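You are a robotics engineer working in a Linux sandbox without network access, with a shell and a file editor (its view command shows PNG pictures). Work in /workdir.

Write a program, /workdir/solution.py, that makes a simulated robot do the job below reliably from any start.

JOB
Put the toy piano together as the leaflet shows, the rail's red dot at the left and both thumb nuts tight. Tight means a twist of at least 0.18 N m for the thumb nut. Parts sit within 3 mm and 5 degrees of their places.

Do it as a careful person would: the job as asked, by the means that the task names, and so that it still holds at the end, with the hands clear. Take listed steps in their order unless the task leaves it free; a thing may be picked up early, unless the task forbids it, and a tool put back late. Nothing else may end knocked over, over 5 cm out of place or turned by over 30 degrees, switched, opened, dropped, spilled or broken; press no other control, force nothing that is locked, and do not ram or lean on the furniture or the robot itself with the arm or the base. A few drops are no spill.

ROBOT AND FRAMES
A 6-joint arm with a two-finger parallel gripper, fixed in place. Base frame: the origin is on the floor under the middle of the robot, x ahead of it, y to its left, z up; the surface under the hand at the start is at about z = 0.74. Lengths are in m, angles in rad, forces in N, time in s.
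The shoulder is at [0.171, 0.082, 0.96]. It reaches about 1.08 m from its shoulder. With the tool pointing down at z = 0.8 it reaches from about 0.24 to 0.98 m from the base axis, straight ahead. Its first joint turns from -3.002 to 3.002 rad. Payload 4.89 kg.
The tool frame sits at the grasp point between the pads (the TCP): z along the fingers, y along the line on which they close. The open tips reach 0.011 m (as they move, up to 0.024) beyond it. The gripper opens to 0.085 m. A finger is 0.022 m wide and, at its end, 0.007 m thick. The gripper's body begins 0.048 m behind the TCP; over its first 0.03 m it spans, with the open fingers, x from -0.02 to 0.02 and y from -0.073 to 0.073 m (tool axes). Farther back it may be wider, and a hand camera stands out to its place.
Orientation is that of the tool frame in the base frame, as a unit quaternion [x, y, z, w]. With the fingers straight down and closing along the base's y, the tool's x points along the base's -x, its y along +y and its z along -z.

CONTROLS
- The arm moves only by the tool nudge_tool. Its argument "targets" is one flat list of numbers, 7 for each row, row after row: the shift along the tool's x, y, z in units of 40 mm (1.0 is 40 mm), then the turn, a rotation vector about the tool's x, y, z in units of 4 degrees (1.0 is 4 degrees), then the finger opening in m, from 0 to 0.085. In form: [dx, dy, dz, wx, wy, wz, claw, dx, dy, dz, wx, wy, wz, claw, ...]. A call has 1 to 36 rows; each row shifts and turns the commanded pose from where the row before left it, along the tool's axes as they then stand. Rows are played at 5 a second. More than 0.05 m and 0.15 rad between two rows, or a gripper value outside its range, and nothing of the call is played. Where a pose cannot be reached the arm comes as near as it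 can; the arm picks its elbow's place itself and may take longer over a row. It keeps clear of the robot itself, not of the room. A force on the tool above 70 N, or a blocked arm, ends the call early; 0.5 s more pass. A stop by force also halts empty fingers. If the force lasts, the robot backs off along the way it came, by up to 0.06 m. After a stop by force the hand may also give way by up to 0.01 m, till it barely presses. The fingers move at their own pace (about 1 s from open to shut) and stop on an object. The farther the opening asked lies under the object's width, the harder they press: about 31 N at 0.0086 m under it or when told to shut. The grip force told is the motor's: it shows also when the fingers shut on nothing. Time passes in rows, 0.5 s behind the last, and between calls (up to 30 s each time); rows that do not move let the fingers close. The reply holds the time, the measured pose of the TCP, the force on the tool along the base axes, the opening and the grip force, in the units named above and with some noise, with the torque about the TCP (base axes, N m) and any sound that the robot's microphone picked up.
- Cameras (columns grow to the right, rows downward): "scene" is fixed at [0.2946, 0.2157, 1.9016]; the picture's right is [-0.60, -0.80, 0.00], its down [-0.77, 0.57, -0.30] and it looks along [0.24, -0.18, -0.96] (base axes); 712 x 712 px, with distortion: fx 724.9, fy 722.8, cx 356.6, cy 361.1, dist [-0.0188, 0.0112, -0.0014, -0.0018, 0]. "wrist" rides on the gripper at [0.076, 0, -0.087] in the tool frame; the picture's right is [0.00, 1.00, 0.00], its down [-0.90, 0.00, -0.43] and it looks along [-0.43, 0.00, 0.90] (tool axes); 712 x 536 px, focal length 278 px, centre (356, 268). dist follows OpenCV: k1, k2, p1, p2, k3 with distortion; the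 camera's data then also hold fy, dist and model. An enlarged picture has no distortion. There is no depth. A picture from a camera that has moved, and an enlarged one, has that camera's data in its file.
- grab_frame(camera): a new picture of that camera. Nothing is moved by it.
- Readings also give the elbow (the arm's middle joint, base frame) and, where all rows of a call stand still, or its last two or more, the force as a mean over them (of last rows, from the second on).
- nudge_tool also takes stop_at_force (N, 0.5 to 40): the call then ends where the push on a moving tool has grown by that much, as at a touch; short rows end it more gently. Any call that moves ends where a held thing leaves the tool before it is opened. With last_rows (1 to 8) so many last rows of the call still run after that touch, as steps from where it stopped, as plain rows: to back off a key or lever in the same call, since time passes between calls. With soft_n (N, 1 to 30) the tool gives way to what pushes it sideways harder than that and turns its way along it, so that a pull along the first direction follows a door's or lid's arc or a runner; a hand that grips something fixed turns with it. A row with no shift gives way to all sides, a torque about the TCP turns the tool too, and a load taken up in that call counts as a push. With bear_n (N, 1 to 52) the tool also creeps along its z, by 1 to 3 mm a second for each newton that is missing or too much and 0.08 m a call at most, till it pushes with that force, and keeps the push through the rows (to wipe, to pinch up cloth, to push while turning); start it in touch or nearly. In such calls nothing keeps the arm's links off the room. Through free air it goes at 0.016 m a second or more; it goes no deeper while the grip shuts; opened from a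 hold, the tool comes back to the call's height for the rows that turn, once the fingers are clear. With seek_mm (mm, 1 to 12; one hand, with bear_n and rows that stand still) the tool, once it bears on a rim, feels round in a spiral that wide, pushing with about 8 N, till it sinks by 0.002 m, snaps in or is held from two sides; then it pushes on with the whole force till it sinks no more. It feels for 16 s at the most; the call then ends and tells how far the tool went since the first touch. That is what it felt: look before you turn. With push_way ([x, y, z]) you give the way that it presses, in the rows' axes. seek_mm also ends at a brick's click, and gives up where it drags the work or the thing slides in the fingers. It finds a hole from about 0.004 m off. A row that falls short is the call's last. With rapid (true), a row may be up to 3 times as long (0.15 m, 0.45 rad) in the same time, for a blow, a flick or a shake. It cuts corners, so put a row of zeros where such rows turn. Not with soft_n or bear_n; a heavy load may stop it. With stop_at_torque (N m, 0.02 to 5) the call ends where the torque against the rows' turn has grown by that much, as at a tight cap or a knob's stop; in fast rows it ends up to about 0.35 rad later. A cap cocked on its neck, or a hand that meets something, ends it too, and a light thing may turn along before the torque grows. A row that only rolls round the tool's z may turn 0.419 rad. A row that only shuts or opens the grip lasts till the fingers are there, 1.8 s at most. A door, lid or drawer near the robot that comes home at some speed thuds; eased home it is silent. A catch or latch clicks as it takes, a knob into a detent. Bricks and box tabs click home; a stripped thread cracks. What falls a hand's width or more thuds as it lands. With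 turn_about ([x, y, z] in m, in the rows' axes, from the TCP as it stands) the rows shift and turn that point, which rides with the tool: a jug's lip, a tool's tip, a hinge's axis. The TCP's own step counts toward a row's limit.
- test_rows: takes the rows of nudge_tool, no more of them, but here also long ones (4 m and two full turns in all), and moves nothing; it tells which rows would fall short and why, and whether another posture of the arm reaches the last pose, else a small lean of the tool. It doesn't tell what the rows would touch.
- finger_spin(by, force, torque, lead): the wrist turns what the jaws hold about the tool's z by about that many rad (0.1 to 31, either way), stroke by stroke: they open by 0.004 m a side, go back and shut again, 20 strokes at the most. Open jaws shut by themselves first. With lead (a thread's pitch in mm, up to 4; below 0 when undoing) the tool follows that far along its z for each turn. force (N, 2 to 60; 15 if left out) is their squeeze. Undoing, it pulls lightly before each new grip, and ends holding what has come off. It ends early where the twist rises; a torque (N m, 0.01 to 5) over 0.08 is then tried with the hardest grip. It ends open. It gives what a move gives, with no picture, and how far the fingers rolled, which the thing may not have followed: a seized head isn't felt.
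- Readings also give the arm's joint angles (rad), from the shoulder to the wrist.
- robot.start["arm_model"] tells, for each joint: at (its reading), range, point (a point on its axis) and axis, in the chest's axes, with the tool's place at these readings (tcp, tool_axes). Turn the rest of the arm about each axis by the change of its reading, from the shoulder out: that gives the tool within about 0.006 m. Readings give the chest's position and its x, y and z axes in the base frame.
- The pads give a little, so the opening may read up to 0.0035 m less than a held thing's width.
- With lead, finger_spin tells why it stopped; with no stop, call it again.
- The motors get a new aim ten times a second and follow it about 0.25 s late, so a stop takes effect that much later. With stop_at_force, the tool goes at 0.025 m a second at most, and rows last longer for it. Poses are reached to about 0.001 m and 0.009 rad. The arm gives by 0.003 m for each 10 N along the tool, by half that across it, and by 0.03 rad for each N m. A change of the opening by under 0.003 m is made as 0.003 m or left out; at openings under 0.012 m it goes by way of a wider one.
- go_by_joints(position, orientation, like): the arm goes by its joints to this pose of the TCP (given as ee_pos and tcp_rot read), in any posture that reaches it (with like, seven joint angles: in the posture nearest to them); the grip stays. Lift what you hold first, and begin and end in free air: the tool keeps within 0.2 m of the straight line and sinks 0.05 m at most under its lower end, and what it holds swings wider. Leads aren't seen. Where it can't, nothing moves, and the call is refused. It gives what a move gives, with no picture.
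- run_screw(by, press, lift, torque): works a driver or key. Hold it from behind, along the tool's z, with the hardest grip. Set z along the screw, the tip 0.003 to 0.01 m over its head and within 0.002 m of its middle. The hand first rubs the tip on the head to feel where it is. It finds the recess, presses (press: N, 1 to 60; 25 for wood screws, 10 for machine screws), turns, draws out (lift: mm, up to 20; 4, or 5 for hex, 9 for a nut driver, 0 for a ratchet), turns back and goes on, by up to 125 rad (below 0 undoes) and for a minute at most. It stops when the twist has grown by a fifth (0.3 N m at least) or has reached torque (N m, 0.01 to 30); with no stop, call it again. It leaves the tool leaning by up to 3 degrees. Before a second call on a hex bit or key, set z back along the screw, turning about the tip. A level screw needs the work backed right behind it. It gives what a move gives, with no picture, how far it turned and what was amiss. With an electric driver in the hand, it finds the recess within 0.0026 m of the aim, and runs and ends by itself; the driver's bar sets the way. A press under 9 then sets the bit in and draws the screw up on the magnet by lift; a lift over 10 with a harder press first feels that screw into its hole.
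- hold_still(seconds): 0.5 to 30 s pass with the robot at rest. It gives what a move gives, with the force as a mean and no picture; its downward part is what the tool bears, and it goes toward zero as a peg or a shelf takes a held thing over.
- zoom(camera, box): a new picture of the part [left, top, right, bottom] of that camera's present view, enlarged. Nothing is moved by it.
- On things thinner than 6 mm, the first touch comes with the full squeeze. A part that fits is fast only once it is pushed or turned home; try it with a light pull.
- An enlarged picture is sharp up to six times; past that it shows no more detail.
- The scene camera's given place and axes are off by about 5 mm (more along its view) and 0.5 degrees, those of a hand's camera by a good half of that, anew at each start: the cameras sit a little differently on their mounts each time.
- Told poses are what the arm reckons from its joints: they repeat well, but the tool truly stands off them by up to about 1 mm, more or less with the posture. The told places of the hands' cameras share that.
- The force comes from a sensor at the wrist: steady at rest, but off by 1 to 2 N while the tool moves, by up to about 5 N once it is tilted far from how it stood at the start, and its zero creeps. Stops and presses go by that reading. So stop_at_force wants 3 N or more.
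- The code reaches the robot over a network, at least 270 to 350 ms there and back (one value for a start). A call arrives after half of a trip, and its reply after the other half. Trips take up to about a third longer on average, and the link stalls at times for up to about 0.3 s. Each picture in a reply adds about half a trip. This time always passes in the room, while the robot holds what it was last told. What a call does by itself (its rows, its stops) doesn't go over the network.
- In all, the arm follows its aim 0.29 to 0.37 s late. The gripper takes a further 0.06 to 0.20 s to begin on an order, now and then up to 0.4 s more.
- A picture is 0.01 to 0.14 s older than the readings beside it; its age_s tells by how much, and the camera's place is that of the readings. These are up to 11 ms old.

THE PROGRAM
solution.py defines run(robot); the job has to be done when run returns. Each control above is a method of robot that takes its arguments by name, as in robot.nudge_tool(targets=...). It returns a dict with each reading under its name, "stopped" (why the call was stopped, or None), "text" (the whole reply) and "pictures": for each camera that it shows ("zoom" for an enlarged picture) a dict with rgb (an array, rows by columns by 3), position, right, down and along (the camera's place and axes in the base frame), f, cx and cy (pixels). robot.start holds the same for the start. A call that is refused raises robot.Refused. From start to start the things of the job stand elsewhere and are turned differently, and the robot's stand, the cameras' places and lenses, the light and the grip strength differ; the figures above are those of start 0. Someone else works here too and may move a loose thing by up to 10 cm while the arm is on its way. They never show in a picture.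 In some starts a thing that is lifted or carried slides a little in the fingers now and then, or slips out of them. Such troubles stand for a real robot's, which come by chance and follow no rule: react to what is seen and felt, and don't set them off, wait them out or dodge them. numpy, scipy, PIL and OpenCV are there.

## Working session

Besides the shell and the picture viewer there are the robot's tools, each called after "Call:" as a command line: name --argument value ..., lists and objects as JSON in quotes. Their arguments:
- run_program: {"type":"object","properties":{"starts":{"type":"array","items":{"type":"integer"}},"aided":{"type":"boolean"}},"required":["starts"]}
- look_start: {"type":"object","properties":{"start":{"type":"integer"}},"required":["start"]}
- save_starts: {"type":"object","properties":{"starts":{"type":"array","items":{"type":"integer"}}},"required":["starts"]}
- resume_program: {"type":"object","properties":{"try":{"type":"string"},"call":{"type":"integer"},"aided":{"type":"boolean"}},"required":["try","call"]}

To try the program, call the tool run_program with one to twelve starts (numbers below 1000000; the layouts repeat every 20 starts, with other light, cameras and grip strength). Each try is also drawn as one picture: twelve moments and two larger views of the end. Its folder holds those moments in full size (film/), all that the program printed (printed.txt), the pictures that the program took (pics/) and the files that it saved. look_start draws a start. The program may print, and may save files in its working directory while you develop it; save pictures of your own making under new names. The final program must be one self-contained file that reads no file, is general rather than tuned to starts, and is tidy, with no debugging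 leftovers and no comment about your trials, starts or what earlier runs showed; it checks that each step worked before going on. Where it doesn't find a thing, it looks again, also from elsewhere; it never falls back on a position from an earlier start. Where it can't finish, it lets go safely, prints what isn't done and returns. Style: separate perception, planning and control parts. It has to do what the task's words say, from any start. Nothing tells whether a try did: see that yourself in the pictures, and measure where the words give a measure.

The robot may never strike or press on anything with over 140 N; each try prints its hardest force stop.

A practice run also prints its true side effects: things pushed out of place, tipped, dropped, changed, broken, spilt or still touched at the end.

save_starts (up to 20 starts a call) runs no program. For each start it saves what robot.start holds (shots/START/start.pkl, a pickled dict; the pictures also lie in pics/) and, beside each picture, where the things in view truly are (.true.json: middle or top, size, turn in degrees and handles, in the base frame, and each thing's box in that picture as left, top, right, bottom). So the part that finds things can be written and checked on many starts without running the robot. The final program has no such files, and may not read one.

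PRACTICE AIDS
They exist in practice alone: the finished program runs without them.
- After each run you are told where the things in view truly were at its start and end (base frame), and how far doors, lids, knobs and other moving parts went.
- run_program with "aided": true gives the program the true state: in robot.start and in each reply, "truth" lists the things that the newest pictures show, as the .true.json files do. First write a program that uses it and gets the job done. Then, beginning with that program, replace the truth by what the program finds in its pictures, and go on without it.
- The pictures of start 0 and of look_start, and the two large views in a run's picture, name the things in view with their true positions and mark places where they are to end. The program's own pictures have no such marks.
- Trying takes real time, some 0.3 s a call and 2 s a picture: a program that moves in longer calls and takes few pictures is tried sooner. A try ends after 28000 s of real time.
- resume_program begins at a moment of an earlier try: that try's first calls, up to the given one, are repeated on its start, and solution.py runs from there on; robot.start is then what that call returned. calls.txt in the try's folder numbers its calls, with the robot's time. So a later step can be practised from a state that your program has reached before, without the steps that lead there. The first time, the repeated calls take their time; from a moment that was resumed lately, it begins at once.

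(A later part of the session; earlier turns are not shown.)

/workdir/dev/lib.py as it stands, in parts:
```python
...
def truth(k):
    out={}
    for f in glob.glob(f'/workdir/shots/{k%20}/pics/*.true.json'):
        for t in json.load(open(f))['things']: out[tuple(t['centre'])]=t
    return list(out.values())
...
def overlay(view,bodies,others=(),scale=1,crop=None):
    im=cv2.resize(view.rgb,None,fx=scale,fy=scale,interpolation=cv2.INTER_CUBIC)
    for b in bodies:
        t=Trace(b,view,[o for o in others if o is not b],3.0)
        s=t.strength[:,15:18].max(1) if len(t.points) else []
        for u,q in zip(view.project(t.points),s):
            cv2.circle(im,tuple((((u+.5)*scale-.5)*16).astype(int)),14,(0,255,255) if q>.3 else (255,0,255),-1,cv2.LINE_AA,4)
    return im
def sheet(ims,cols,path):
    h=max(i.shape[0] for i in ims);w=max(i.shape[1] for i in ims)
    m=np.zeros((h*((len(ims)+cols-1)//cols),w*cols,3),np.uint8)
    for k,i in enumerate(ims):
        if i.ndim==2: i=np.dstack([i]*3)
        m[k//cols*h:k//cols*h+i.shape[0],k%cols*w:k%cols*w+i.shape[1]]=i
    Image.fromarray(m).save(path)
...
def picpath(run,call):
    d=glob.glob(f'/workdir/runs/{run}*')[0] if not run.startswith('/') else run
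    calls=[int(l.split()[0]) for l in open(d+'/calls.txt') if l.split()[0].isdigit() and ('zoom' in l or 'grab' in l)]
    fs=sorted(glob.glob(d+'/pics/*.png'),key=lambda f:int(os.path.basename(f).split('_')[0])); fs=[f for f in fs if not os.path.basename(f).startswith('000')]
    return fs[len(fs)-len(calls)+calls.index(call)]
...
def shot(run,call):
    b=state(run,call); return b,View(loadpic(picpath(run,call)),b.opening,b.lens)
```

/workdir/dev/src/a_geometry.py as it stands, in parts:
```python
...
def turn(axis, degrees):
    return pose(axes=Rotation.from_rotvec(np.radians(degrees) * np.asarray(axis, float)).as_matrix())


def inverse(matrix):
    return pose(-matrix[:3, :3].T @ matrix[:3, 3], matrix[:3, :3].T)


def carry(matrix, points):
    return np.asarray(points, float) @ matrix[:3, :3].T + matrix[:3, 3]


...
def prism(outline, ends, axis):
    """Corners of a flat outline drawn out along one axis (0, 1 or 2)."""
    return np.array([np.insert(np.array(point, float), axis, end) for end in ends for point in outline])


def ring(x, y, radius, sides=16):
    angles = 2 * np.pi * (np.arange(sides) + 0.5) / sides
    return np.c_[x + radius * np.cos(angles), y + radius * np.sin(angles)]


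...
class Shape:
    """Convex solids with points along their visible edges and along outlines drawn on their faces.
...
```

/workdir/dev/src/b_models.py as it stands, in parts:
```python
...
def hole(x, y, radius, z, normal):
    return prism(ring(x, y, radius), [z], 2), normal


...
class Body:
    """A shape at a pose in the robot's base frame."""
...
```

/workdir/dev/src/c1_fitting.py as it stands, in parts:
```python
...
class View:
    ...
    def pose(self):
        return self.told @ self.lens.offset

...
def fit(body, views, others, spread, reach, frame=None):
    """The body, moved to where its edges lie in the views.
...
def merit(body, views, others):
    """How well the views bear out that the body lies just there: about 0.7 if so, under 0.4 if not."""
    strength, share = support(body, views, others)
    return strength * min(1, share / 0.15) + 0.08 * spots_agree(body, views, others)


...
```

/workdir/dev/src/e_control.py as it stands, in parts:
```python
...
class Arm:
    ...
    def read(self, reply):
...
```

```bash
cd /workdir; awk '/== rail/,0' runs/020_start207/notes.txt | grep -v STOP | cut -c1-170 | head -50
```

```text
532 == rail
534 seen rail 0.98 [-0.7 -0.7 0.2 -0.1 -0.0 0.0] [0.0 0.0 1.0] 18.00
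536   still 0.93 [-0.11 0.16 0.16 -0.05 -0.01 0.02]
538 take [-0.28 -0.00 0.18 -0.00 0.16 -0.00] 0.20 [-0.20 0.10 0.50]
541   held 0.91 [-0.17 -0.03 -0.01 -0.03 -0.01 0.16] [-0.10 0.40 -0.20]
543   down True [0.7 0.1 1.7 -0.3 -0.2 0.1] [-0.4 -0.3 0.6]
546   lies rail 0.94 [1.0 0.1 1.0 -0.0 -0.3 -0.0]
548 seen rail 0.99 [-0.01 0.26 -0.01 -0.02 -0.09 0.07] None 18.00
550   still 0.95 [-0.11 0.10 0.33 -0.01 0.03 -0.01]
552 take [-0.16 -0.00 0.33 0.00 0.25 0.00] 0.20 [-1.8 0.8 2.9]
555   held 0.91 [0.29 -0.01 0.11 -0.14 -0.13 0.08] [-2.8 0.8 6.3]
555   case 0.59 [-0.36 -0.39 0.06 -0.00 0.00 0.13]
559   low True 2 True [0.3 -0.1 17.0 0.3 0.2 17.0] [-1.5 0.9 1.9] [-0.35 0.04 -0.17]
562   check 0.92 [0.04 0.07 0.07 0.02 -0.24 -0.02]
562 == left thumb nut
562 SETBACK there is no route
571 seen thumb nut 0.79 [0.07 -0.23 0.01 0.02 -0.01 0.02] None 18.00
573   still 0.71 [0.28 0.14 0.03 0.02 0.00 -0.00]
575 take [-0.33 0.00 0.03 0.00 -0.20 0.00] 0.80 [-0.5 0.1 0.6]
576 SETBACK there is no route
586 found 1 of 1 thumb 0.81 [-326.0 92.0 7.0] [-0.0 0.0 1.0]
588 seen thumb nut 0.83 [-0.18 0.16 -0.01 -0.02 -0.00 -0.01] None 18.00
590   still 0.77 [-0.32 0.11 0.08 0.03 0.01 -0.01]
593 take [0.6 -0.0 1.1 0.0 -0.1 0.0] 0.00 [-0.2 0.5 1.6]
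594 SETBACK there is no route
604 found 1 of 1 thumb 0.79 [-325.0 92.0 8.0] [-0.0 0.0 1.0]
614 case 0.67 [3.1 -0.7 -1.4 -0.2 0.2 -0.2]
640 seen thumb nut 0.82 [0.3 0.6 -0.0 -0.0 -0.0 -0.2] None 18.00
642   still 0.78 [-0.07 -0.22 0.01 0.03 0.01 -0.02]
644 take [-0.5 -0.0 0.1 -0.0 -0.3 0.0] 0.00 [-0.2 -0.1 0.9]
645 SETBACK there is no route
650   down True [-0.2 -0.0 3.5 -0.4 0.2 0.1] [0.0 -0.3 1.1]
653   lies thumb nut 0.82 [0.03 0.24 0.07 0.02 0.02 -0.05]
661 seen thumb nut 0.82 [0.05 0.08 0.04 0.02 0.03 0.02] None 18.00
663   still 0.79 [-0.05 -0.28 0.15 0.06 0.02 -0.01]
665 take [0.08 0.00 -0.07 0.00 0.25 0.00] 0.00 [-0.7 0.1 1.2]
668   held 0.73 [0.10 -0.01 -0.01 -0.01 -0.08 -0.00] [-0.30 0.40 -0.30]
668   case 0.17 [-0.45 0.42 0.01 0.00 0.00 -0.11]
670   case again 0.62 [-0.47 -0.03 0.03 -0.00 -0.00 -0.09]
674   low True 2 False [-0.1 -0.3 5.5] [-1.0 0.0 0.7] [-0.01 -0.11 0.02]
677   strokes True 5.51 [0.1 -0.1 -5.3 0.1 -0.4 39.7] 25.60 [-1.0 0.0 0.4] [-3.0 -18.0 1.0]
680   strokes True 4.84 [0.2 -0.0 -4.9 -0.1 0.2 39.9] 25.20 [-1.2 -0.6 0.0] [6.0 -17.0 2.0]
683   strokes True 4.18 [0.2 -0.2 -3.8 -0.2 -0.1 39.8] 26.00 [-0.7 -0.1 0.3] [0.0 -11.0 2.0]
686   strokes True 3.51 [0.3 -0.0 -3.7 0.0 0.1 40.0] 25.60 [-0.20 0.00 0.50] [2.0 -7.0 -1.0]
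690   strokes True 2.84 [-0.7 -0.8 -2.7 0.1 -0.3 39.7] 25.20 [-2.6 -0.6 0.4] [9.0 -19.0 0.0]
695   strokes True 2.18 [-0.6 -0.5 -2.7 -0.1 0.2 39.5] 25.60 [-1.1 0.2 -0.3] [2.0 -4.0 1.0]
698   strokes True 1.51 [-0.0 -0.4 -1.1 0.3 -0.2 40.2] 25.20 [-0.7 -0.3 0.3] [2.0 -7.0 2.0]
702   strokes True 0.84 [-0.3 -0.7 -1.3 -0.4 -0.2 39.8] 25.20 [-1.4 -0.1 0.0] [-6.0 -7.0 1.0]
706   strokes True 0.18 [-0.0 -0.4 0.7 -0.2 -0.1 40.0] 25.60 [-1.4 0.5 0.4] [-8.0 -18.0 1.0]
709   strokes True -0.49 [-0.1 -0.2 0.2 0.1 0.1 40.0] 25.60 [-0.8 -0.1 0.4] [1.0 -11.0 0.0]
```

```bash
cd /workdir/dev; cat > /tmp/v1.py <<'EOF'
exec(open('/workdir/dev/lib.py').read())
run=sys.argv[1]; ims=[]
for c in map(int,sys.argv[2:]):
    im=np.array(Image.open(picpath(run,c)).convert('RGB')); im=cv2.resize(im,(600,452)); cv2.putText(im,str(c),(5,25),0,.8,(255,255,0),2); ims.append(im)
sheet(ims,3,'/tmp/v.png')
EOF
grep -E "zoom|grab" ../runs/020_start216/calls.txt | awk '{print $1}' | awk '$1>868 && $1<1040' | tr '\n' ' '; python3 /tmp/v1.py 020_start216 887 892 894 982 984 986
```

```text
870 872 879 881 883 885 887 892 894 982 984 986 988 990 992 994 996 998 1000 1002 1004 1006 1008 1010 1012 1014 1016 1018 1020 1022 1024 1029 1031 
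```

View /tmp/v.png

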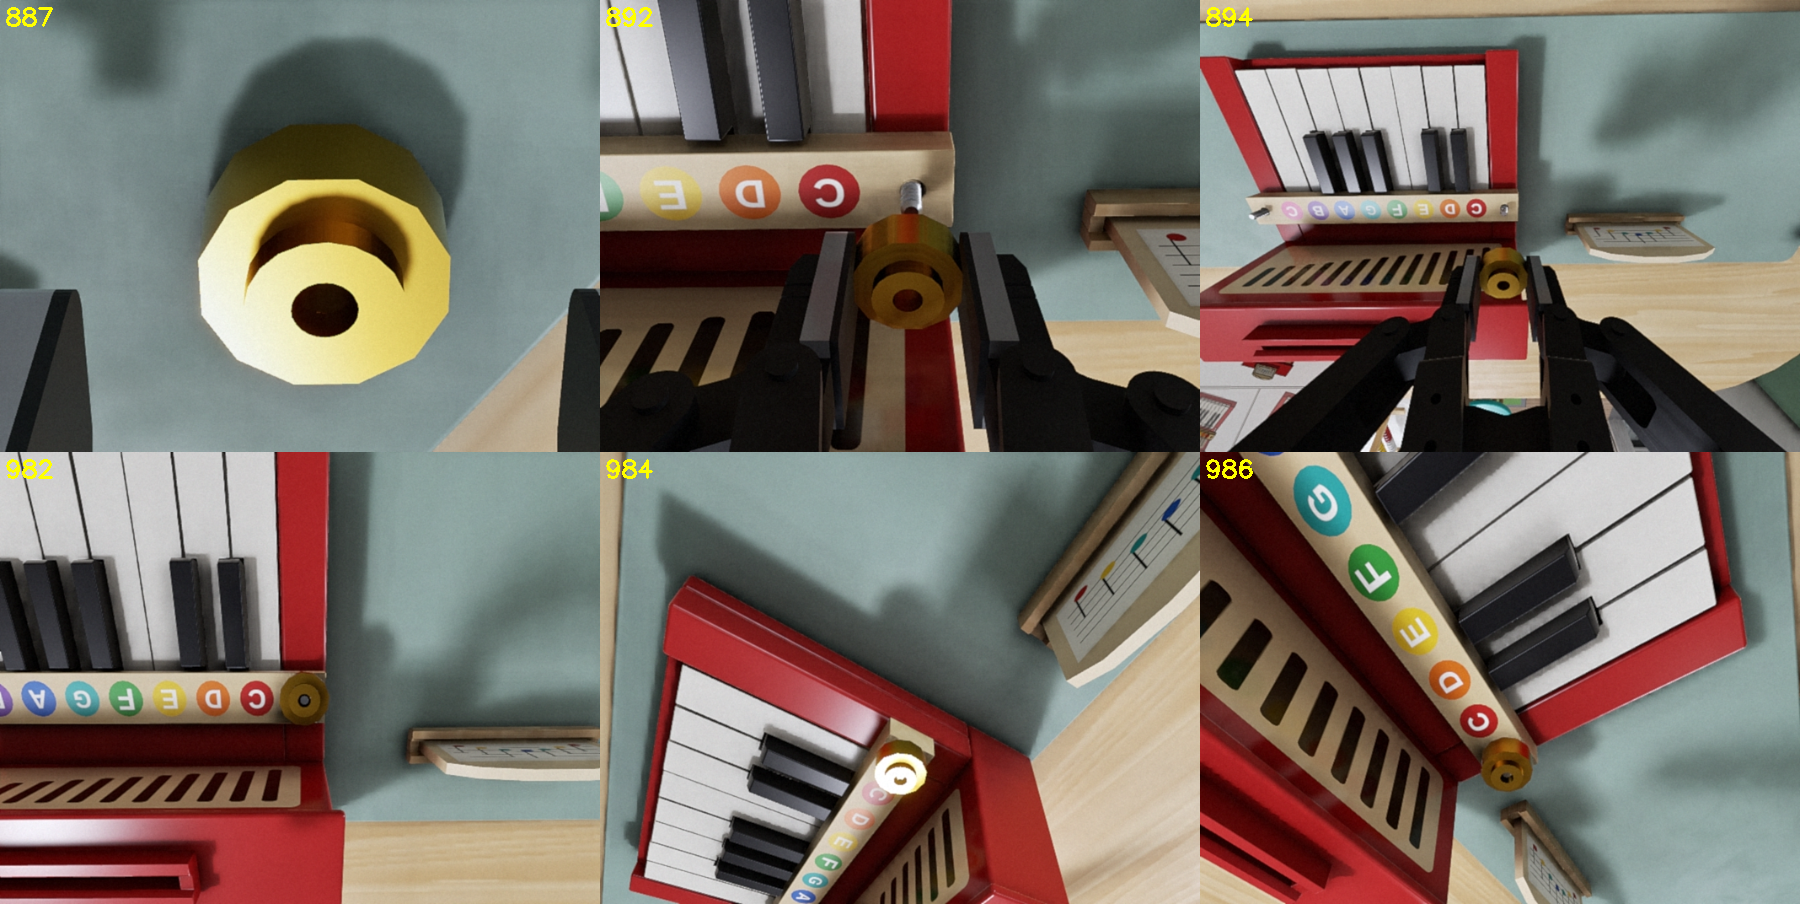

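```bash
cd /workdir/dev; cat > /tmp/t1.py <<'EOF'
exec(open('/workdir/dev/lib.py').read())
t=[t for t in truth(16) if 'nut' in t['name']]
print(json.dumps(t[0])[:700])
for k in range(20):
    print(k,[ (np.round(np.array(t['centre'])*1000),np.round(np.array(t['size'])*1000,1), {a:b for a,b in t.items() if a in('tilt','up','upside_down','axes')}) for t in truth(k) if 'nut' in t['name']])
b,v=shot('020_start216',887)
print([(x.kind,x.worth) for x in b.loose])
EOF
python3 /tmp/t1.py | cut -c1-400
```

```text
Traceback (most recent call last):
  File "/tmp/t1.py", line 3, in <module>
    print(json.dumps(t[0])[:700])
                     ~^^^
IndexError: list index out of range
```

```bash
cd /workdir/dev; cat > /tmp/t1.py <<'EOF'
exec(open('/workdir/dev/lib.py').read())
print([t['name'] for t in truth(16)])
for k in range(20):
    print(k,[ (np.round(np.array(t['centre'])*1000),np.round(np.array(t['size'])*1000,1), {a:b for a,b in t.items() if a not in('name','centre','size','box','yaw')}) for t in truth(k) if 'nut' in t['name']])
EOF
python3 /tmp/t1.py | cut -c1-330; ls ../runs/*start16* ../runs/*start136 -d
```

```text
['toy piano case', 'right-notched piano key', 'twin-notched piano key', 'left-notched piano key', 'right-notched piano key', 'twin-notched piano key', 'twin-notched piano key', 'left-notched piano key', 'plain piano key', 'sharp piano key', 'sharp piano key', 'sharp piano key', 'sharp piano key', 'sharp piano key', 'key rail', '
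0 []
1 []
2 []
3 []
4 []
5 []
6 []
7 []
8 []
9 []
10 []
11 []
12 []
13 []
14 []
15 []
16 []
17 []
18 []
19 []
../runs/009_start136ls: cannot access '../runs/*start16*': No such file or directory
```

```bash
cd /workdir/dev; cat > /tmp/t1.py <<'EOF'
exec(open('/workdir/dev/lib.py').read())
print([t['name'] for t in truth(16)][13:])
print([t for t in truth(16)][14])
for k in range(20):
    print(k,[ (np.round(np.array(t['centre'])*1000),np.round(np.array(t['size'])*1000,1)) for t in truth(k) if 'thumb' in t['name'] or 'knurl' in t['name']])
EOF
python3 /tmp/t1.py | cut -c1-530
```

```text
['sharp piano key', 'key rail', 'music rest']
{'name': 'key rail', 'centre': [0.368, -0.721, 0.756], 'size': [0.238, 0.026, 0.014], 'yaw': -135.0, 'tilt': 0, 'foot_top_z': [0.749, 0.763], 'box': [452, 314, 584, 344]}
0 []
1 []
2 []
3 []
4 []
5 []
6 []
7 []
8 []
9 []
10 []
11 []
12 []
13 []
14 []
15 []
16 []
17 []
18 []
19 []
```

```bash
cd /workdir/dev; cat > /tmp/t2.py <<'EOF'
exec(open('/workdir/dev/lib.py').read())
def nut(r,h,top=15.5,sides=24):
    return Shape([prism(ring(0, 0, 13.05, 12), (h, top), 2), prism(ring(0, 0, r, sides), (0, h), 2)],[hole(0, 0, 3.25, top, Z), hole(0, 0, 3.25, 0, -Z)], spacing=1.6)
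vs=[shot('020_start216',c)[1] for c in (879,881,883,885,887)]
b,v=shot('020_start216',885)
body=[x for x in b.loose if x.kind=='thumb nut']; body=min(body,key=lambda x:np.linalg.norm(x.middle-v.tool[:3,3]))
print(carry(inverse(b.case.pose),body.middle))
mid=b.case.pose@pose(carry(inverse(b.case.pose),body.middle)*(1,1,0)+(0,0,7.75))
best=[]
for r in (7,7.5,8,8.5,9):
  for h in (4,4.5,5,5.5,6):
   for top in (15,15.5,16,16.5):
    s=nut(r,h,top)
    g=Body('thumb nut',pose(mid[:3,3]+(0,0,top/2-7.75),body.pose[:3,:3])@turn(X,180)@pose(-s.middle),s)
    f=fit(g,vs,[],(2,2,.1,.2,.2,3),6)
    best.append((merit(f,vs,[]),r,h,top,f))
best.sort(key=lambda t:-t[0])
for t in best[:8]: print(np.round(t[:4],3),carry(inverse(b.case.pose),t[4].middle))
sheet([overlay(v,[best[0][4]]) for v in vs],3,'/tmp/v.png')
EOF
python3 /tmp/t2.py
```

```text
[-333.56   75.83    3.72]
[ 0.71  8.    4.5  16.  ] [-333.79   75.57    7.98]
[ 0.7  8.   4.  15.5] [-333.71   75.65    7.74]
[ 0.7  8.   4.5 15.5] [-333.66   75.74    7.76]
[ 0.69  8.5   4.5  16.  ] [-333.76   75.6     7.99]
[ 0.68  8.    4.   15.  ] [-333.6    75.82    7.53]
[ 0.68  8.    5.   16.  ] [-333.7    75.72    8.01]
[ 0.67  8.    4.   16.  ] [-333.88   75.48    7.97]
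[ 0.67  8.5   4.5  15.5 ] [-333.64   75.77    7.77]
```

View /tmp/v.png

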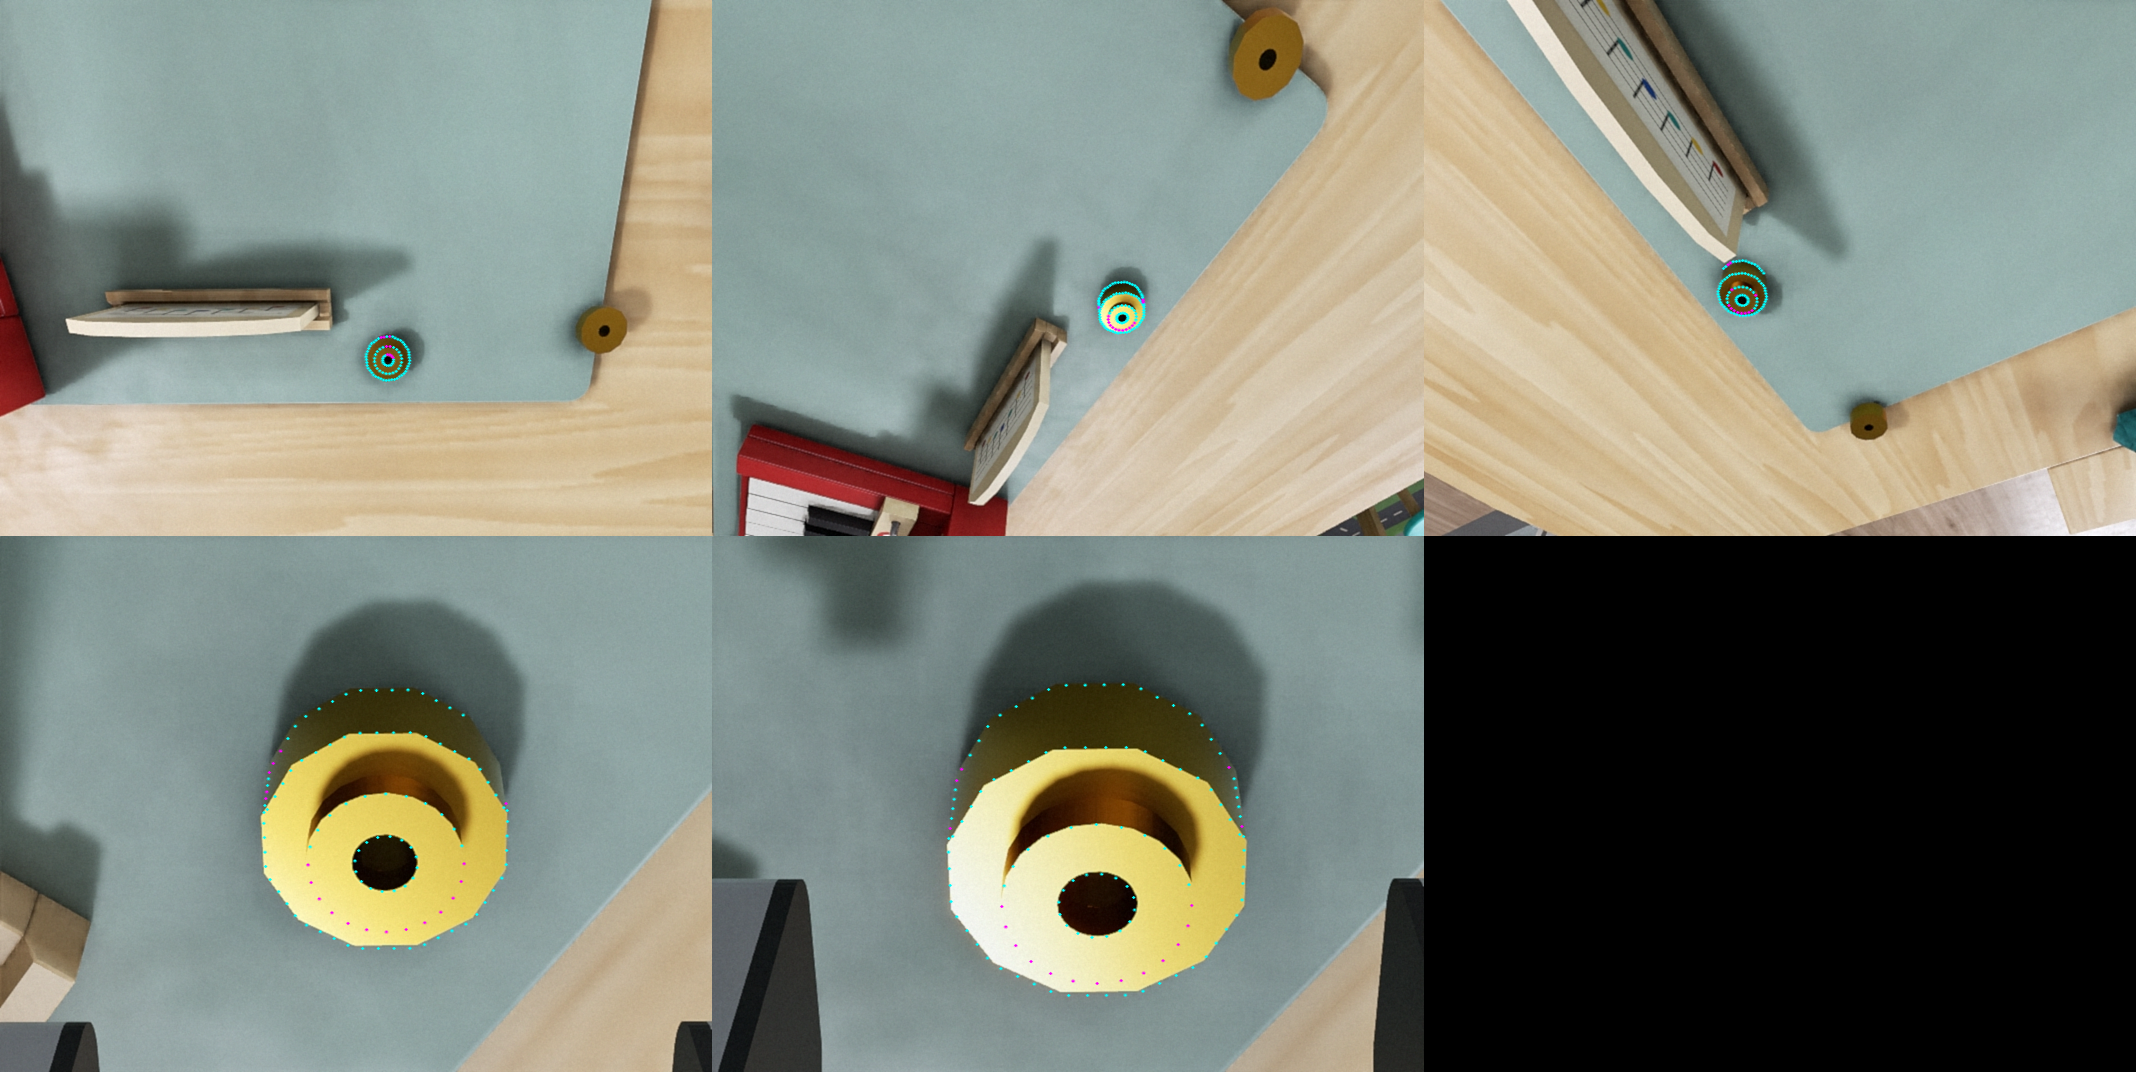

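```bash
cd /workdir; for d in runs/01[5-9]* runs/020*; do if [ -f $d/trace.txt ]; then grep -n -B3 "left the tool" $d/trace.txt | cut -c1-210 | sed "s|^|$(basename $d | cut -c1-3,10-) |" ; fi; done | sed -E 's/ [0-9]+[-:]/ /' | head -60
```

```text
0150 57 nudge_tool 5 [-0.0 -0.5 21.7] [0.36 0.16 -0.29] 40.20 -> [534.7 191.2 780.0] 40.50 [-0.6 -0.1 0.2] [0.03 -0.07 0.01] None{'stop_at_force': 8}
0150 58 nudge_tool 1 [0.00 0.00 0.00] [0.00 0.00 0.00] 13.20 -> [534.7 191.2 780.0] 22.30 [-0.9 -0.1 0.5] [0.03 -0.14 0.01] None{}
0150 59 nudge_tool 4 [0.1 0.2 -25.0] [0.00 0.00 0.00] 13.20 -> [535.1 191.2 805.0] 22.30 [-0.7 0.2 -0.7] [-0.02 -0.08 -0.01] None{}
0150 60 nudge_tool 12 [-31.4 -107.0 -22.1] [0.4 -0.1 -1.8] 13.20 -> [541.8 165.4 849.7] 13.60 [-0.2 1.0 -0.1] [-0.13 -0.02 0.01] stopped in row 5: the held thing left the tool; the commanded pose is now the measur
019135 411 nudge_tool 5 [0.1 -0.7 22.3] [0.20 0.32 -0.16] 43.20 -> [404.2 -266.4 770.4] 43.20 [0.50 0.00 -0.40] [-0.01 0.05 0.00] None{'stop_at_force': 8}
019135 412 nudge_tool 1 [0.00 0.00 0.00] [0.00 0.00 0.00] 16.20 -> [404.2 -266.4 770.2] 25.20 [0.30 -0.40 -0.20] [0.06 0.03 0.01] None{}
019135 413 nudge_tool 4 [0.1 -0.1 -25.0] [0.00 0.00 0.00] 16.20 -> [404.6 -266.7 794.8] 25.20 [0.5 -0.2 -0.9] [0.02 0.05 -0.02] None{}
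019135 414 nudge_tool 13 [-155.7 -306.2 -58.9] [-0.3 -0.0 24.0] 16.20 -> [388.0 -403.1 818.2] 16.50 [0.6 -0.1 -0.6] [0.01 0.08 -0.01] stopped in row 6: the held thing left the tool; the commanded pose is now the m
020207 493 nudge_tool 5 [0.1 -0.3 22.6] [0.14 -0.11 0.24] 28.80 -> [536.6 -269.4 777.5] 29.30 [-0.1 -0.6 0.7] [0.10 -0.01 0.01] None{'stop_at_force': 8}
020207 494 nudge_tool 1 [0.00 0.00 0.00] [0.00 0.00 0.00] 1.80 -> [536.6 -269.4 777.4] 10.80 [-0.1 -0.9 1.0] [0.13 -0.01 0.00] None{}
020207 495 nudge_tool 4 [-0.2 0.0 -25.0] [0.00 0.00 0.00] 1.80 -> [536.7 -269.2 802.5] 4.40 [-0.20 -0.10 0.00] [0.01 -0.02 -0.02] None{}
020207 496 nudge_tool 5 [-0.2 -0.0 -40.0] [0.00 0.00 0.00] 1.80 -> [536.7 -269.2 802.5] 2.30 [-0.20 0.00 0.10] [0.00 -0.01 0.00] stopped in row 1: the held thing left the tool; the commanded pose is now the measur
020210 202 nudge_tool 5 [0.4 0.4 22.2] [-0.24 0.14 0.19] 40.20 -> [530.4 252.2 780.3] 40.50 [0.50 -0.20 0.10] [0.01 0.06 0.02] None{'stop_at_force': 8}
020210 203 nudge_tool 1 [0.00 0.00 0.00] [0.00 0.00 0.00] 13.20 -> [530.5 252.1 780.2] 22.40 [0.40 0.00 0.20] [-0.03 0.05 0.02] None{}
020210 204 nudge_tool 4 [-0.2 0.3 -25.0] [0.00 0.00 0.00] 13.20 -> [530.8 252.2 804.6] 22.40 [-0.10 0.30 -0.40] [-0.07 -0.04 0.00] None{}
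020210 205 nudge_tool 21 [-22.7 -381.6 -24.1] [0.6 0.2 1.6] 13.20 -> [533.0 221.3 870.6] 13.10 [0.10 0.40 -0.10] [-0.09 0.04 0.01] stopped in row 6: the held thing left the tool; the commanded pose is now the meas
020210 --
020210 218 nudge_tool 1 [-0.0 0.8 -0.9] [0.12 -0.22 -0.32] 40.20 -> [532.1 258.7 779.8] 40.90 [0.30 -0.30 -0.50] [0.03 0.01 0.01] None{}
020210 219 nudge_tool 1 [0.00 0.00 0.00] [0.00 0.00 0.00] 13.20 -> [532.2 258.7 779.8] 22.40 [-0.10 -0.20 0.00] [0.01 -0.04 0.01] None{}
020210 220 nudge_tool 4 [-0.3 0.1 -25.0] [0.00 0.00 0.00] 13.20 -> [531.9 258.7 804.9] 22.40 [0.1 0.2 -1.1] [-0.04 0.00 -0.02] None{}
020210 221 nudge_tool 21 [-26.5 -388.5 -21.9] [0.26 0.21 0.38] 13.20 -> [551.9 -6.8 850.3] 11.60 [0.30 -0.20 -0.40] [-0.01 0.06 0.02] stopped in row 13: the held thing left the tool; the commanded pose is now the 
020216 258 nudge_tool 5 [-0.7 0.2 22.0] [-0.25 -0.13 0.29] 40.20 -> [673.2 -245.9 780.0] 41.00 [-0.1 0.2 0.6] [-0.04 -0.02 0.01] None{'stop_at_force': 8}
020216 259 nudge_tool 1 [0.00 0.00 0.00] [0.00 0.00 0.00] 13.20 -> [673.2 -245.9 780.0] 22.20 [-0.3 0.1 0.6] [-0.02 -0.02 0.01] None{}
020216 260 nudge_tool 4 [-0.2 0.0 -25.0] [0.00 0.00 0.00] 13.20 -> [673.0 -245.6 804.9] 22.20 [-0.30 -0.20 -0.10] [0.03 -0.04 -0.02] None{}
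020216 261 nudge_tool 19 [-8.3 -330.0 -21.7] [0.09 0.15 -0.12] 13.20 -> [660.4 -259.3 850.4] 12.90 [-0.2 0.8 0.6] [-0.10 -0.01 0.00] stopped in row 5: the held thing left the tool; the commanded pose is now the me
020216 --
020216 873 nudge_tool 5 [-0.5 -0.2 21.9] [-0.05 -0.30 0.14] 43.20 -> [806.9 -275.9 777.8] 43.70 [0.4 0.7 1.5] [-0.13 0.05 0.01] None{'stop_at_force': 8}
020216 874 nudge_tool 1 [0.00 0.00 0.00] [0.00 0.00 0.00] 16.20 -> [806.8 -275.8 777.9] 26.10 [0.6 0.6 1.4] [-0.06 0.06 0.01] None{}
020216 875 nudge_tool 4 [-0.2 0.2 -25.0] [0.00 0.00 0.00] 16.20 -> [806.8 -276.1 803.2] 26.10 [0.7 0.7 -0.1] [-0.13 0.10 0.00] None{}
020216 876 nudge_tool 21 [141.7 -177.8 -51.3] [0.9 -0.3 59.0] 16.20 -> [805.9 -275.6 883.7] 16.40 [0.8 0.9 0.8] [-0.15 0.11 -0.03] stopped in row 5: the held thing left the tool; the commanded pose is now the meas
020216 --
020216 912 nudge_tool 1 [0.00 0.00 0.00] [0.00 0.00 0.00] 31.20 -> [620.1 -424.3 831.9] 31.20 [0.4 0.5 1.3] [-0.08 0.05 0.00] None{}
020216 913 nudge_tool 10 [-0.1 -0.2 1.0] [0.2 0.1 -60.1] 31.20 -> [619.9 -425.0 831.1] 31.20 [0.4 0.8 1.4] [-0.14 0.05 -0.01] None{}
020216 914 nudge_tool 1 [-0.3 1.1 0.2] [0.10 -0.23 -0.14] 31.20 -> [620.5 -424.0 831.3] 31.20 [0.6 0.3 1.3] [-0.08 0.07 -0.01] None{}
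020216 915 nudge_tool 28 [0.00 0.00 0.00] [0.0 -0.0 60.0] 22.20 -> [620.1 -424.2 831.6] 21.80 [0.2 0.1 3.8] [-0.17 0.11 0.01] stopped in row 28: the held thing left the tool; the commanded pose is now the measured
020216 --
020216 931 nudge_tool 28 [0.00 0.00 0.00] [0.0 -0.0 60.0] 22.20 -> [620.7 -423.7 828.9] 25.70 [0.6 0.2 1.5] [-0.08 0.07 0.00] None{'stop_at_torque': 0.13}
020216 932 nudge_tool 1 [0.00 0.00 0.00] [0.00 0.00 0.00] 31.20 -> [620.7 -423.7 829.0] 30.80 [0.6 0.4 1.4] [-0.08 0.06 -0.01] None{}
020216 933 nudge_tool 10 [-0.2 -1.0 0.4] [-0.3 -0.0 -59.6] 31.20 -> [620.2 -424.5 828.8] 30.80 [0.4 0.8 1.2] [-0.13 0.05 0.00] None{}
020216 934 nudge_tool 28 [0.00 0.00 0.00] [0.0 -0.0 60.0] 22.20 -> [619.9 -424.9 831.7] 21.80 [-0.1 0.7 2.6] [-0.14 -0.02 -0.01] stopped in row 11: the held thing left the tool; the commanded pose is now the measu
020216 --
020216 1282 nudge_tool 3 [-0.2 -0.1 33.1] [-0.27 -0.18 0.21] 43.20 -> [430.9 -309.2 791.2] 43.70 [0.1 0.2 1.8] [-0.06 0.00 0.00] None{}
020216 1284 nudge_tool 5 [-0.0 0.2 21.9] [0.42 -0.01 -0.33] 43.20 -> [430.7 -309.0 769.2] 43.70 [0.5 0.3 2.1] [-0.07 0.05 0.01] None{'stop_at_force': 8}
020216 1285 nudge_tool 1 [0.00 0.00 0.00] [0.00 0.00 0.00] 16.20 -> [430.8 -309.1 769.4] 25.40 [0.4 0.5 2.4] [-0.10 0.03 -0.01] None{}
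020216 1286 nudge_tool 4 [0.1 -0.2 -25.0] [0.00 0.00 0.00] 16.20 -> [430.8 -309.2 794.0] 14.40 [0.2 0.7 1.9] [-0.12 0.01 -0.03] stopped in row 4: the held thing left the tool; the commanded pose is now the measure
```

```bash
cd /workdir; awk '/== sharp key 3/,/== sharp key 4/' runs/020_start207/notes.txt | grep -v -E "STOP|seen|still" | cut -c1-150 | head -48; echo; awk '/== sharp key 4/,/== sharp key 5/' runs/020_start216/notes.txt | grep -E "low|SETB|held|check" | cut -c1-130 | head -40
```

```text
317 == sharp key 3
323 take [0.2 0.0 -0.7 0.0 0.0 -0.0] 0.40 [-0.7 0.0 0.5]
326   held 0.66 [0.20 0.00 0.04 -0.00 -0.01 0.01] [-0.9 -0.8 0.9]
326   case 0.48 [-0.7 0.2 0.2 -0.0 -0.0 -0.2]
328   case again 0.61 [0.2 0.6 0.0 0.0 0.0 0.1]
338   low True 8 False [0.1 -0.1 17.5 0.1 -0.1 17.7] [-0.2 -0.3 0.7] [0.05 -0.02 0.00]
343   low True 4 False [0.3 -0.0 17.4 0.3 -0.0 17.4] [-0.3 -0.3 1.0] [0.01 -0.05 0.01]
345   held 0.67 [-0.1 -0.1 0.9 -0.3 -0.6 0.2] [0.30 -0.30 -0.10]
345   case 0.32 [0.9 0.2 -0.2 -0.0 -0.0 -0.1]
347   case again 0.60 [-0.12 0.30 0.01 0.00 0.00 0.03]
354   low True 5 False [-0.4 -0.3 16.8 -0.1 -0.3 16.7] [0.0 -0.3 1.4] [-0.03 -0.02 0.01]
364   low False 9 False [0.1 0.1 16.9 0.4 0.1 16.8] [0.0 -0.3 0.7] [-0.02 0.00 0.01]
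366   held 0.68 [-0.0 -0.1 -0.0 0.0 -0.5 0.2] [0.3 -1.1 -0.1]
366   case 0.33 [1.1 0.0 -0.1 -0.0 -0.0 -0.2]
368   case again 0.60 [0.16 -0.17 0.01 0.00 0.00 0.00]
373   low True 3 False [-0.6 -0.4 16.6 -0.6 -0.4 16.6] [0.1 -0.3 0.6] [0.01 0.00 0.00]
383   low False 9 False [0.0 0.9 17.1 0.1 0.9 16.8] [-0.5 0.4 1.5] [-0.07 -0.04 -0.01]
385   held 0.67 [-0.18 0.01 -0.08 -0.01 -0.30 0.02] [-1.0 -0.6 0.0]
385   case 0.35 [1.0 0.2 -0.1 -0.0 -0.0 -0.2]
387   case again 0.61 [0.17 0.09 0.01 0.00 0.00 0.01]
392   low True 3 False [0.1 0.0 16.6 0.1 0.0 16.5] [-0.2 0.2 1.1] [-0.05 -0.05 -0.01]
395   low True 2 False [0.1 -0.2 16.7 0.1 -0.2 16.6] [-0.6 -0.7 0.7] [0.05 -0.11 0.00]
397   held 0.66 [-0.06 -0.01 -0.08 -0.01 -0.27 -0.00] [0.00 -0.40 0.10]
397   case 0.34 [-1.1 -0.4 0.2 -0.0 -0.0 -0.2]
399   case again 0.61 [-0.20 -0.25 0.01 0.00 0.00 -0.00]
404   low True 3 False [0.9 -0.0 16.8 0.9 -0.0 16.7] [-0.2 -0.3 0.6] [0.02 0.00 0.00]
407   low True 2 False [-0.9 0.0 16.3 -1.0 0.0 16.2] [-0.50 -0.20 -0.20] [0.02 -0.06 0.01]
409   held 0.63 [0.10 -0.01 -0.02 -0.01 -0.12 -0.01] [-0.9 -0.3 0.5]
409   case 0.36 [-1.0 -0.2 0.2 -0.0 -0.0 -0.2]
411   case again 0.60 [0.11 0.04 0.00 0.00 0.00 0.02]
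414   low True 1 False [-0.1 0.5 16.4 -0.1 0.5 16.8] [-1.0 0.5 0.0] [-0.05 -0.10 0.01]
417   low True 2 False [-0.2 -1.0 16.3 -0.3 -1.0 16.2] [0.4 -0.8 0.9] [0.09 0.04 0.01]
418 SETBACK the sharp key doesn't go in
423   down True [0.15 0.11 -0.09 0.18 -0.10 -0.00] [-0.2 -0.1 0.9]
426   lies sharp key 0.80 [0.0 1.0 0.0 0.0 0.1 0.2]
438 take [-0.39 -0.00 -0.19 0.00 -0.11 0.00] 0.00 [-0.20 -0.10 0.20]
441   held 0.65 [0.21 -0.01 0.04 -0.02 0.12 0.00] [-1.0 0.4 0.5]
441   case 0.53 [-0.9 -0.2 0.2 -0.0 0.0 -0.3]
452   low False 9 True [0.1 -0.3 11.0 0.2 -0.3 10.9] [-0.20 0.50 0.50] [-0.08 -0.02 0.01]
455   check 0.67 [-0.01 -0.00 -0.43 0.00 -0.12 0.00]
455 == sharp key 4

383   held 0.74 [-0.1 -0.2 -0.0 -0.5 -0.6 0.1] [0.0 -0.3 0.6]
388   low True 1 False [0.1 0.6 18.2 0.1 0.6 17.9] [0.2 0.0 1.6] [-0.05 -0.01 0.01]
393   low True 4 False [-0.3 0.2 18.1 -0.2 0.2 18.3] [-0.3 -0.6 1.5] [0.07 -0.05 -0.01]
395   held 0.67 [0.04 0.02 -0.03 -0.00 -0.17 0.02] [-0.3 -0.2 0.6]
400   low True 1 False [-0.3 0.1 18.3 -0.3 0.1 18.2] [-0.1 0.1 1.1] [-0.07 -0.04 0.01]
406   low True 5 False [0.7 -0.6 17.5 0.7 -0.6 17.7] [-0.1 -0.1 1.3] [0.01 -0.05 0.00]
408   held 0.67 [0.03 0.01 -0.00 0.01 -0.03 0.02] [0.0 -0.1 0.6]
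420   low True 8 False [-1.1 -0.7 17.4 -1.1 -0.7 17.6] [-0.2 -0.3 1.6] [0.00 -0.06 0.00]
425   low True 4 False [0.1 0.7 17.9 0.1 0.7 17.9] [-0.3 -0.3 1.5] [0.01 -0.06 -0.01]
427   held 0.66 [-0.02 0.01 -0.02 0.01 -0.04 -0.01] [0.0 -0.3 0.6]
432   low True 1 False [-0.0 -0.4 17.4 -0.2 -0.4 17.7] [0.1 -0.5 1.7] [-0.02 -0.04 0.01]
437   low True 4 False [-0.2 0.2 17.5 -0.3 0.2 17.6] [-0.1 0.1 2.0] [-0.01 0.02 0.00]
439   held 0.68 [-0.4 0.1 1.2 0.4 -1.0 -0.2] [0.0 -0.2 0.9]
446   low True 3 False [0.9 0.1 16.8 0.8 0.1 16.7] [-0.1 -0.2 2.1] [-0.06 -0.06 0.00]
451   low True 4 False [-0.8 -0.3 14.0 -0.8 -0.3 13.9] [0.1 0.5 1.1] [-0.05 0.04 0.01]
453   held 0.70 [-0.05 -0.07 0.06 0.16 -0.04 -0.09] [0.0 0.0 1.0]
460   low True 3 False [0.1 0.8 17.4 -0.2 0.8 17.3] [-0.1 -0.5 1.5] [0.04 -0.02 0.00]
464   low True 3 False [-0.1 -1.2 16.2 -0.0 -1.2 16.3] [0.1 0.0 1.6] [-0.05 -0.03 0.00]
465 SETBACK the sharp key doesn't go in
488   held 0.70 [0.5 -0.2 -0.2 -0.4 -1.0 0.2] [-0.4 0.0 1.2]
493   low True 1 False [-0.3 -0.3 17.4 -0.3 -0.3 17.2] [0.2 0.0 1.3] [-0.01 0.02 0.01]
503   low False 9 False [0.3 0.0 17.4 0.3 0.0 17.4] [0.2 -0.1 1.3] [-0.07 -0.02 0.00]
505   held 0.63 [-0.07 0.00 -0.02 0.00 -0.08 -0.00] [-0.1 0.1 0.7]
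510   low True 1 False [-0.2 0.0 17.6 -0.2 0.0 17.4] [0.3 -0.2 2.2] [-0.04 -0.01 0.01]
518   low True 7 False [0.2 -0.3 17.1 0.2 -0.3 16.9] [0.3 -0.8 1.7] [0.04 -0.03 0.01]
520   held 0.69 [0.1 0.1 -0.5 -0.2 0.6 -0.1] [0.50 0.00 0.40]
528   low True 4 False [0.0 -0.7 17.4 0.0 -0.7 17.6] [0.0 0.0 1.4] [0.00 -0.01 0.00]
537   low True 8 False [-0.4 0.2 18.1 -0.4 0.2 17.8] [0.3 -0.3 1.3] [0.05 0.05 0.00]
539   held 0.67 [-0.01 0.01 -0.01 0.01 -0.04 0.00] [0.7 -0.1 0.5]
546   low True 3 False [0.4 -0.9 17.3 0.3 -0.9 17.1] [0.3 -0.1 0.6] [0.02 0.03 0.00]
551   low True 4 False [-0.1 -0.1 16.9 -0.2 -0.1 17.0] [0.2 0.0 1.4] [-0.05 -0.03 0.00]
553   held 0.66 [-0.01 0.00 0.01 0.01 0.05 -0.00] [0.0 -0.2 0.6]
558   low True 1 False [0.9 0.2 17.2 1.1 0.2 17.3] [0.0 0.2 1.5] [-0.06 -0.01 0.02]
563   low True 4 False [-0.7 -0.3 15.1 -0.8 -0.3 15.2] [0.1 0.1 0.7] [-0.01 0.04 0.01]
565   held 0.65 [-0.02 0.01 -0.01 0.00 0.05 0.03] [0.4 0.1 0.6]
576   low True 7 False [-0.1 1.1 17.8 -0.3 1.1 17.7] [0.1 -0.1 0.7] [0.02 0.00 0.01]
580   low True 3 False [-0.2 -1.0 17.2 -0.3 -1.0 17.4] [0.6 -0.1 1.4] [0.04 0.06 0.01]
581 SETBACK the sharp key doesn't go in
604   held 0.70 [0.9 -0.2 0.4 -0.2 -0.6 0.1] [0.0 -0.2 1.2]
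609   low True 1 False [0.1 -0.1 17.2 0.3 -0.1 16.9] [0.1 0.3 1.8] [-0.06 -0.03 0.02]
```

```bash
cd /workdir/dev; cat > /tmp/v2.py <<'EOF'
exec(open('/workdir/dev/lib.py').read())
ims=[]
for a in sys.argv[1:]:
    run,c=a.split(':'); im=np.array(Image.open(picpath(run,int(c))).convert('RGB')); cv2.putText(im,a,(5,25),0,.7,(255,255,0),2); ims.append(im)
sheet(ims,2 if len(ims) in (2,4) else 3,'/tmp/v.png')
EOF
grep -E "held" ../runs/020_start219/notes.txt ../runs/020_start208/notes.txt | tail -3; python3 /tmp/v2.py 020_start207:326 020_start207:345 020_start216:383 020_start213:$(grep held ../runs/020_start213/notes.txt | sed -n 5p | cut -d' ' -f1)
```

```text
../runs/020_start208/notes.txt:242   held 0.87 [0.6 -0.3 -0.9 -0.2 0.3 0.3] [-0.3 1.5 -0.8]
../runs/020_start208/notes.txt:266   held 0.88 [0.2 -0.2 -1.2 -0.7 0.6 0.1] [-0.7 0.5 -1.6]
../runs/020_start208/notes.txt:282   held 0.91 [0.3 -0.4 -1.1 -0.3 0.7 -0.0] [-0.5 0.5 -1.0]
```

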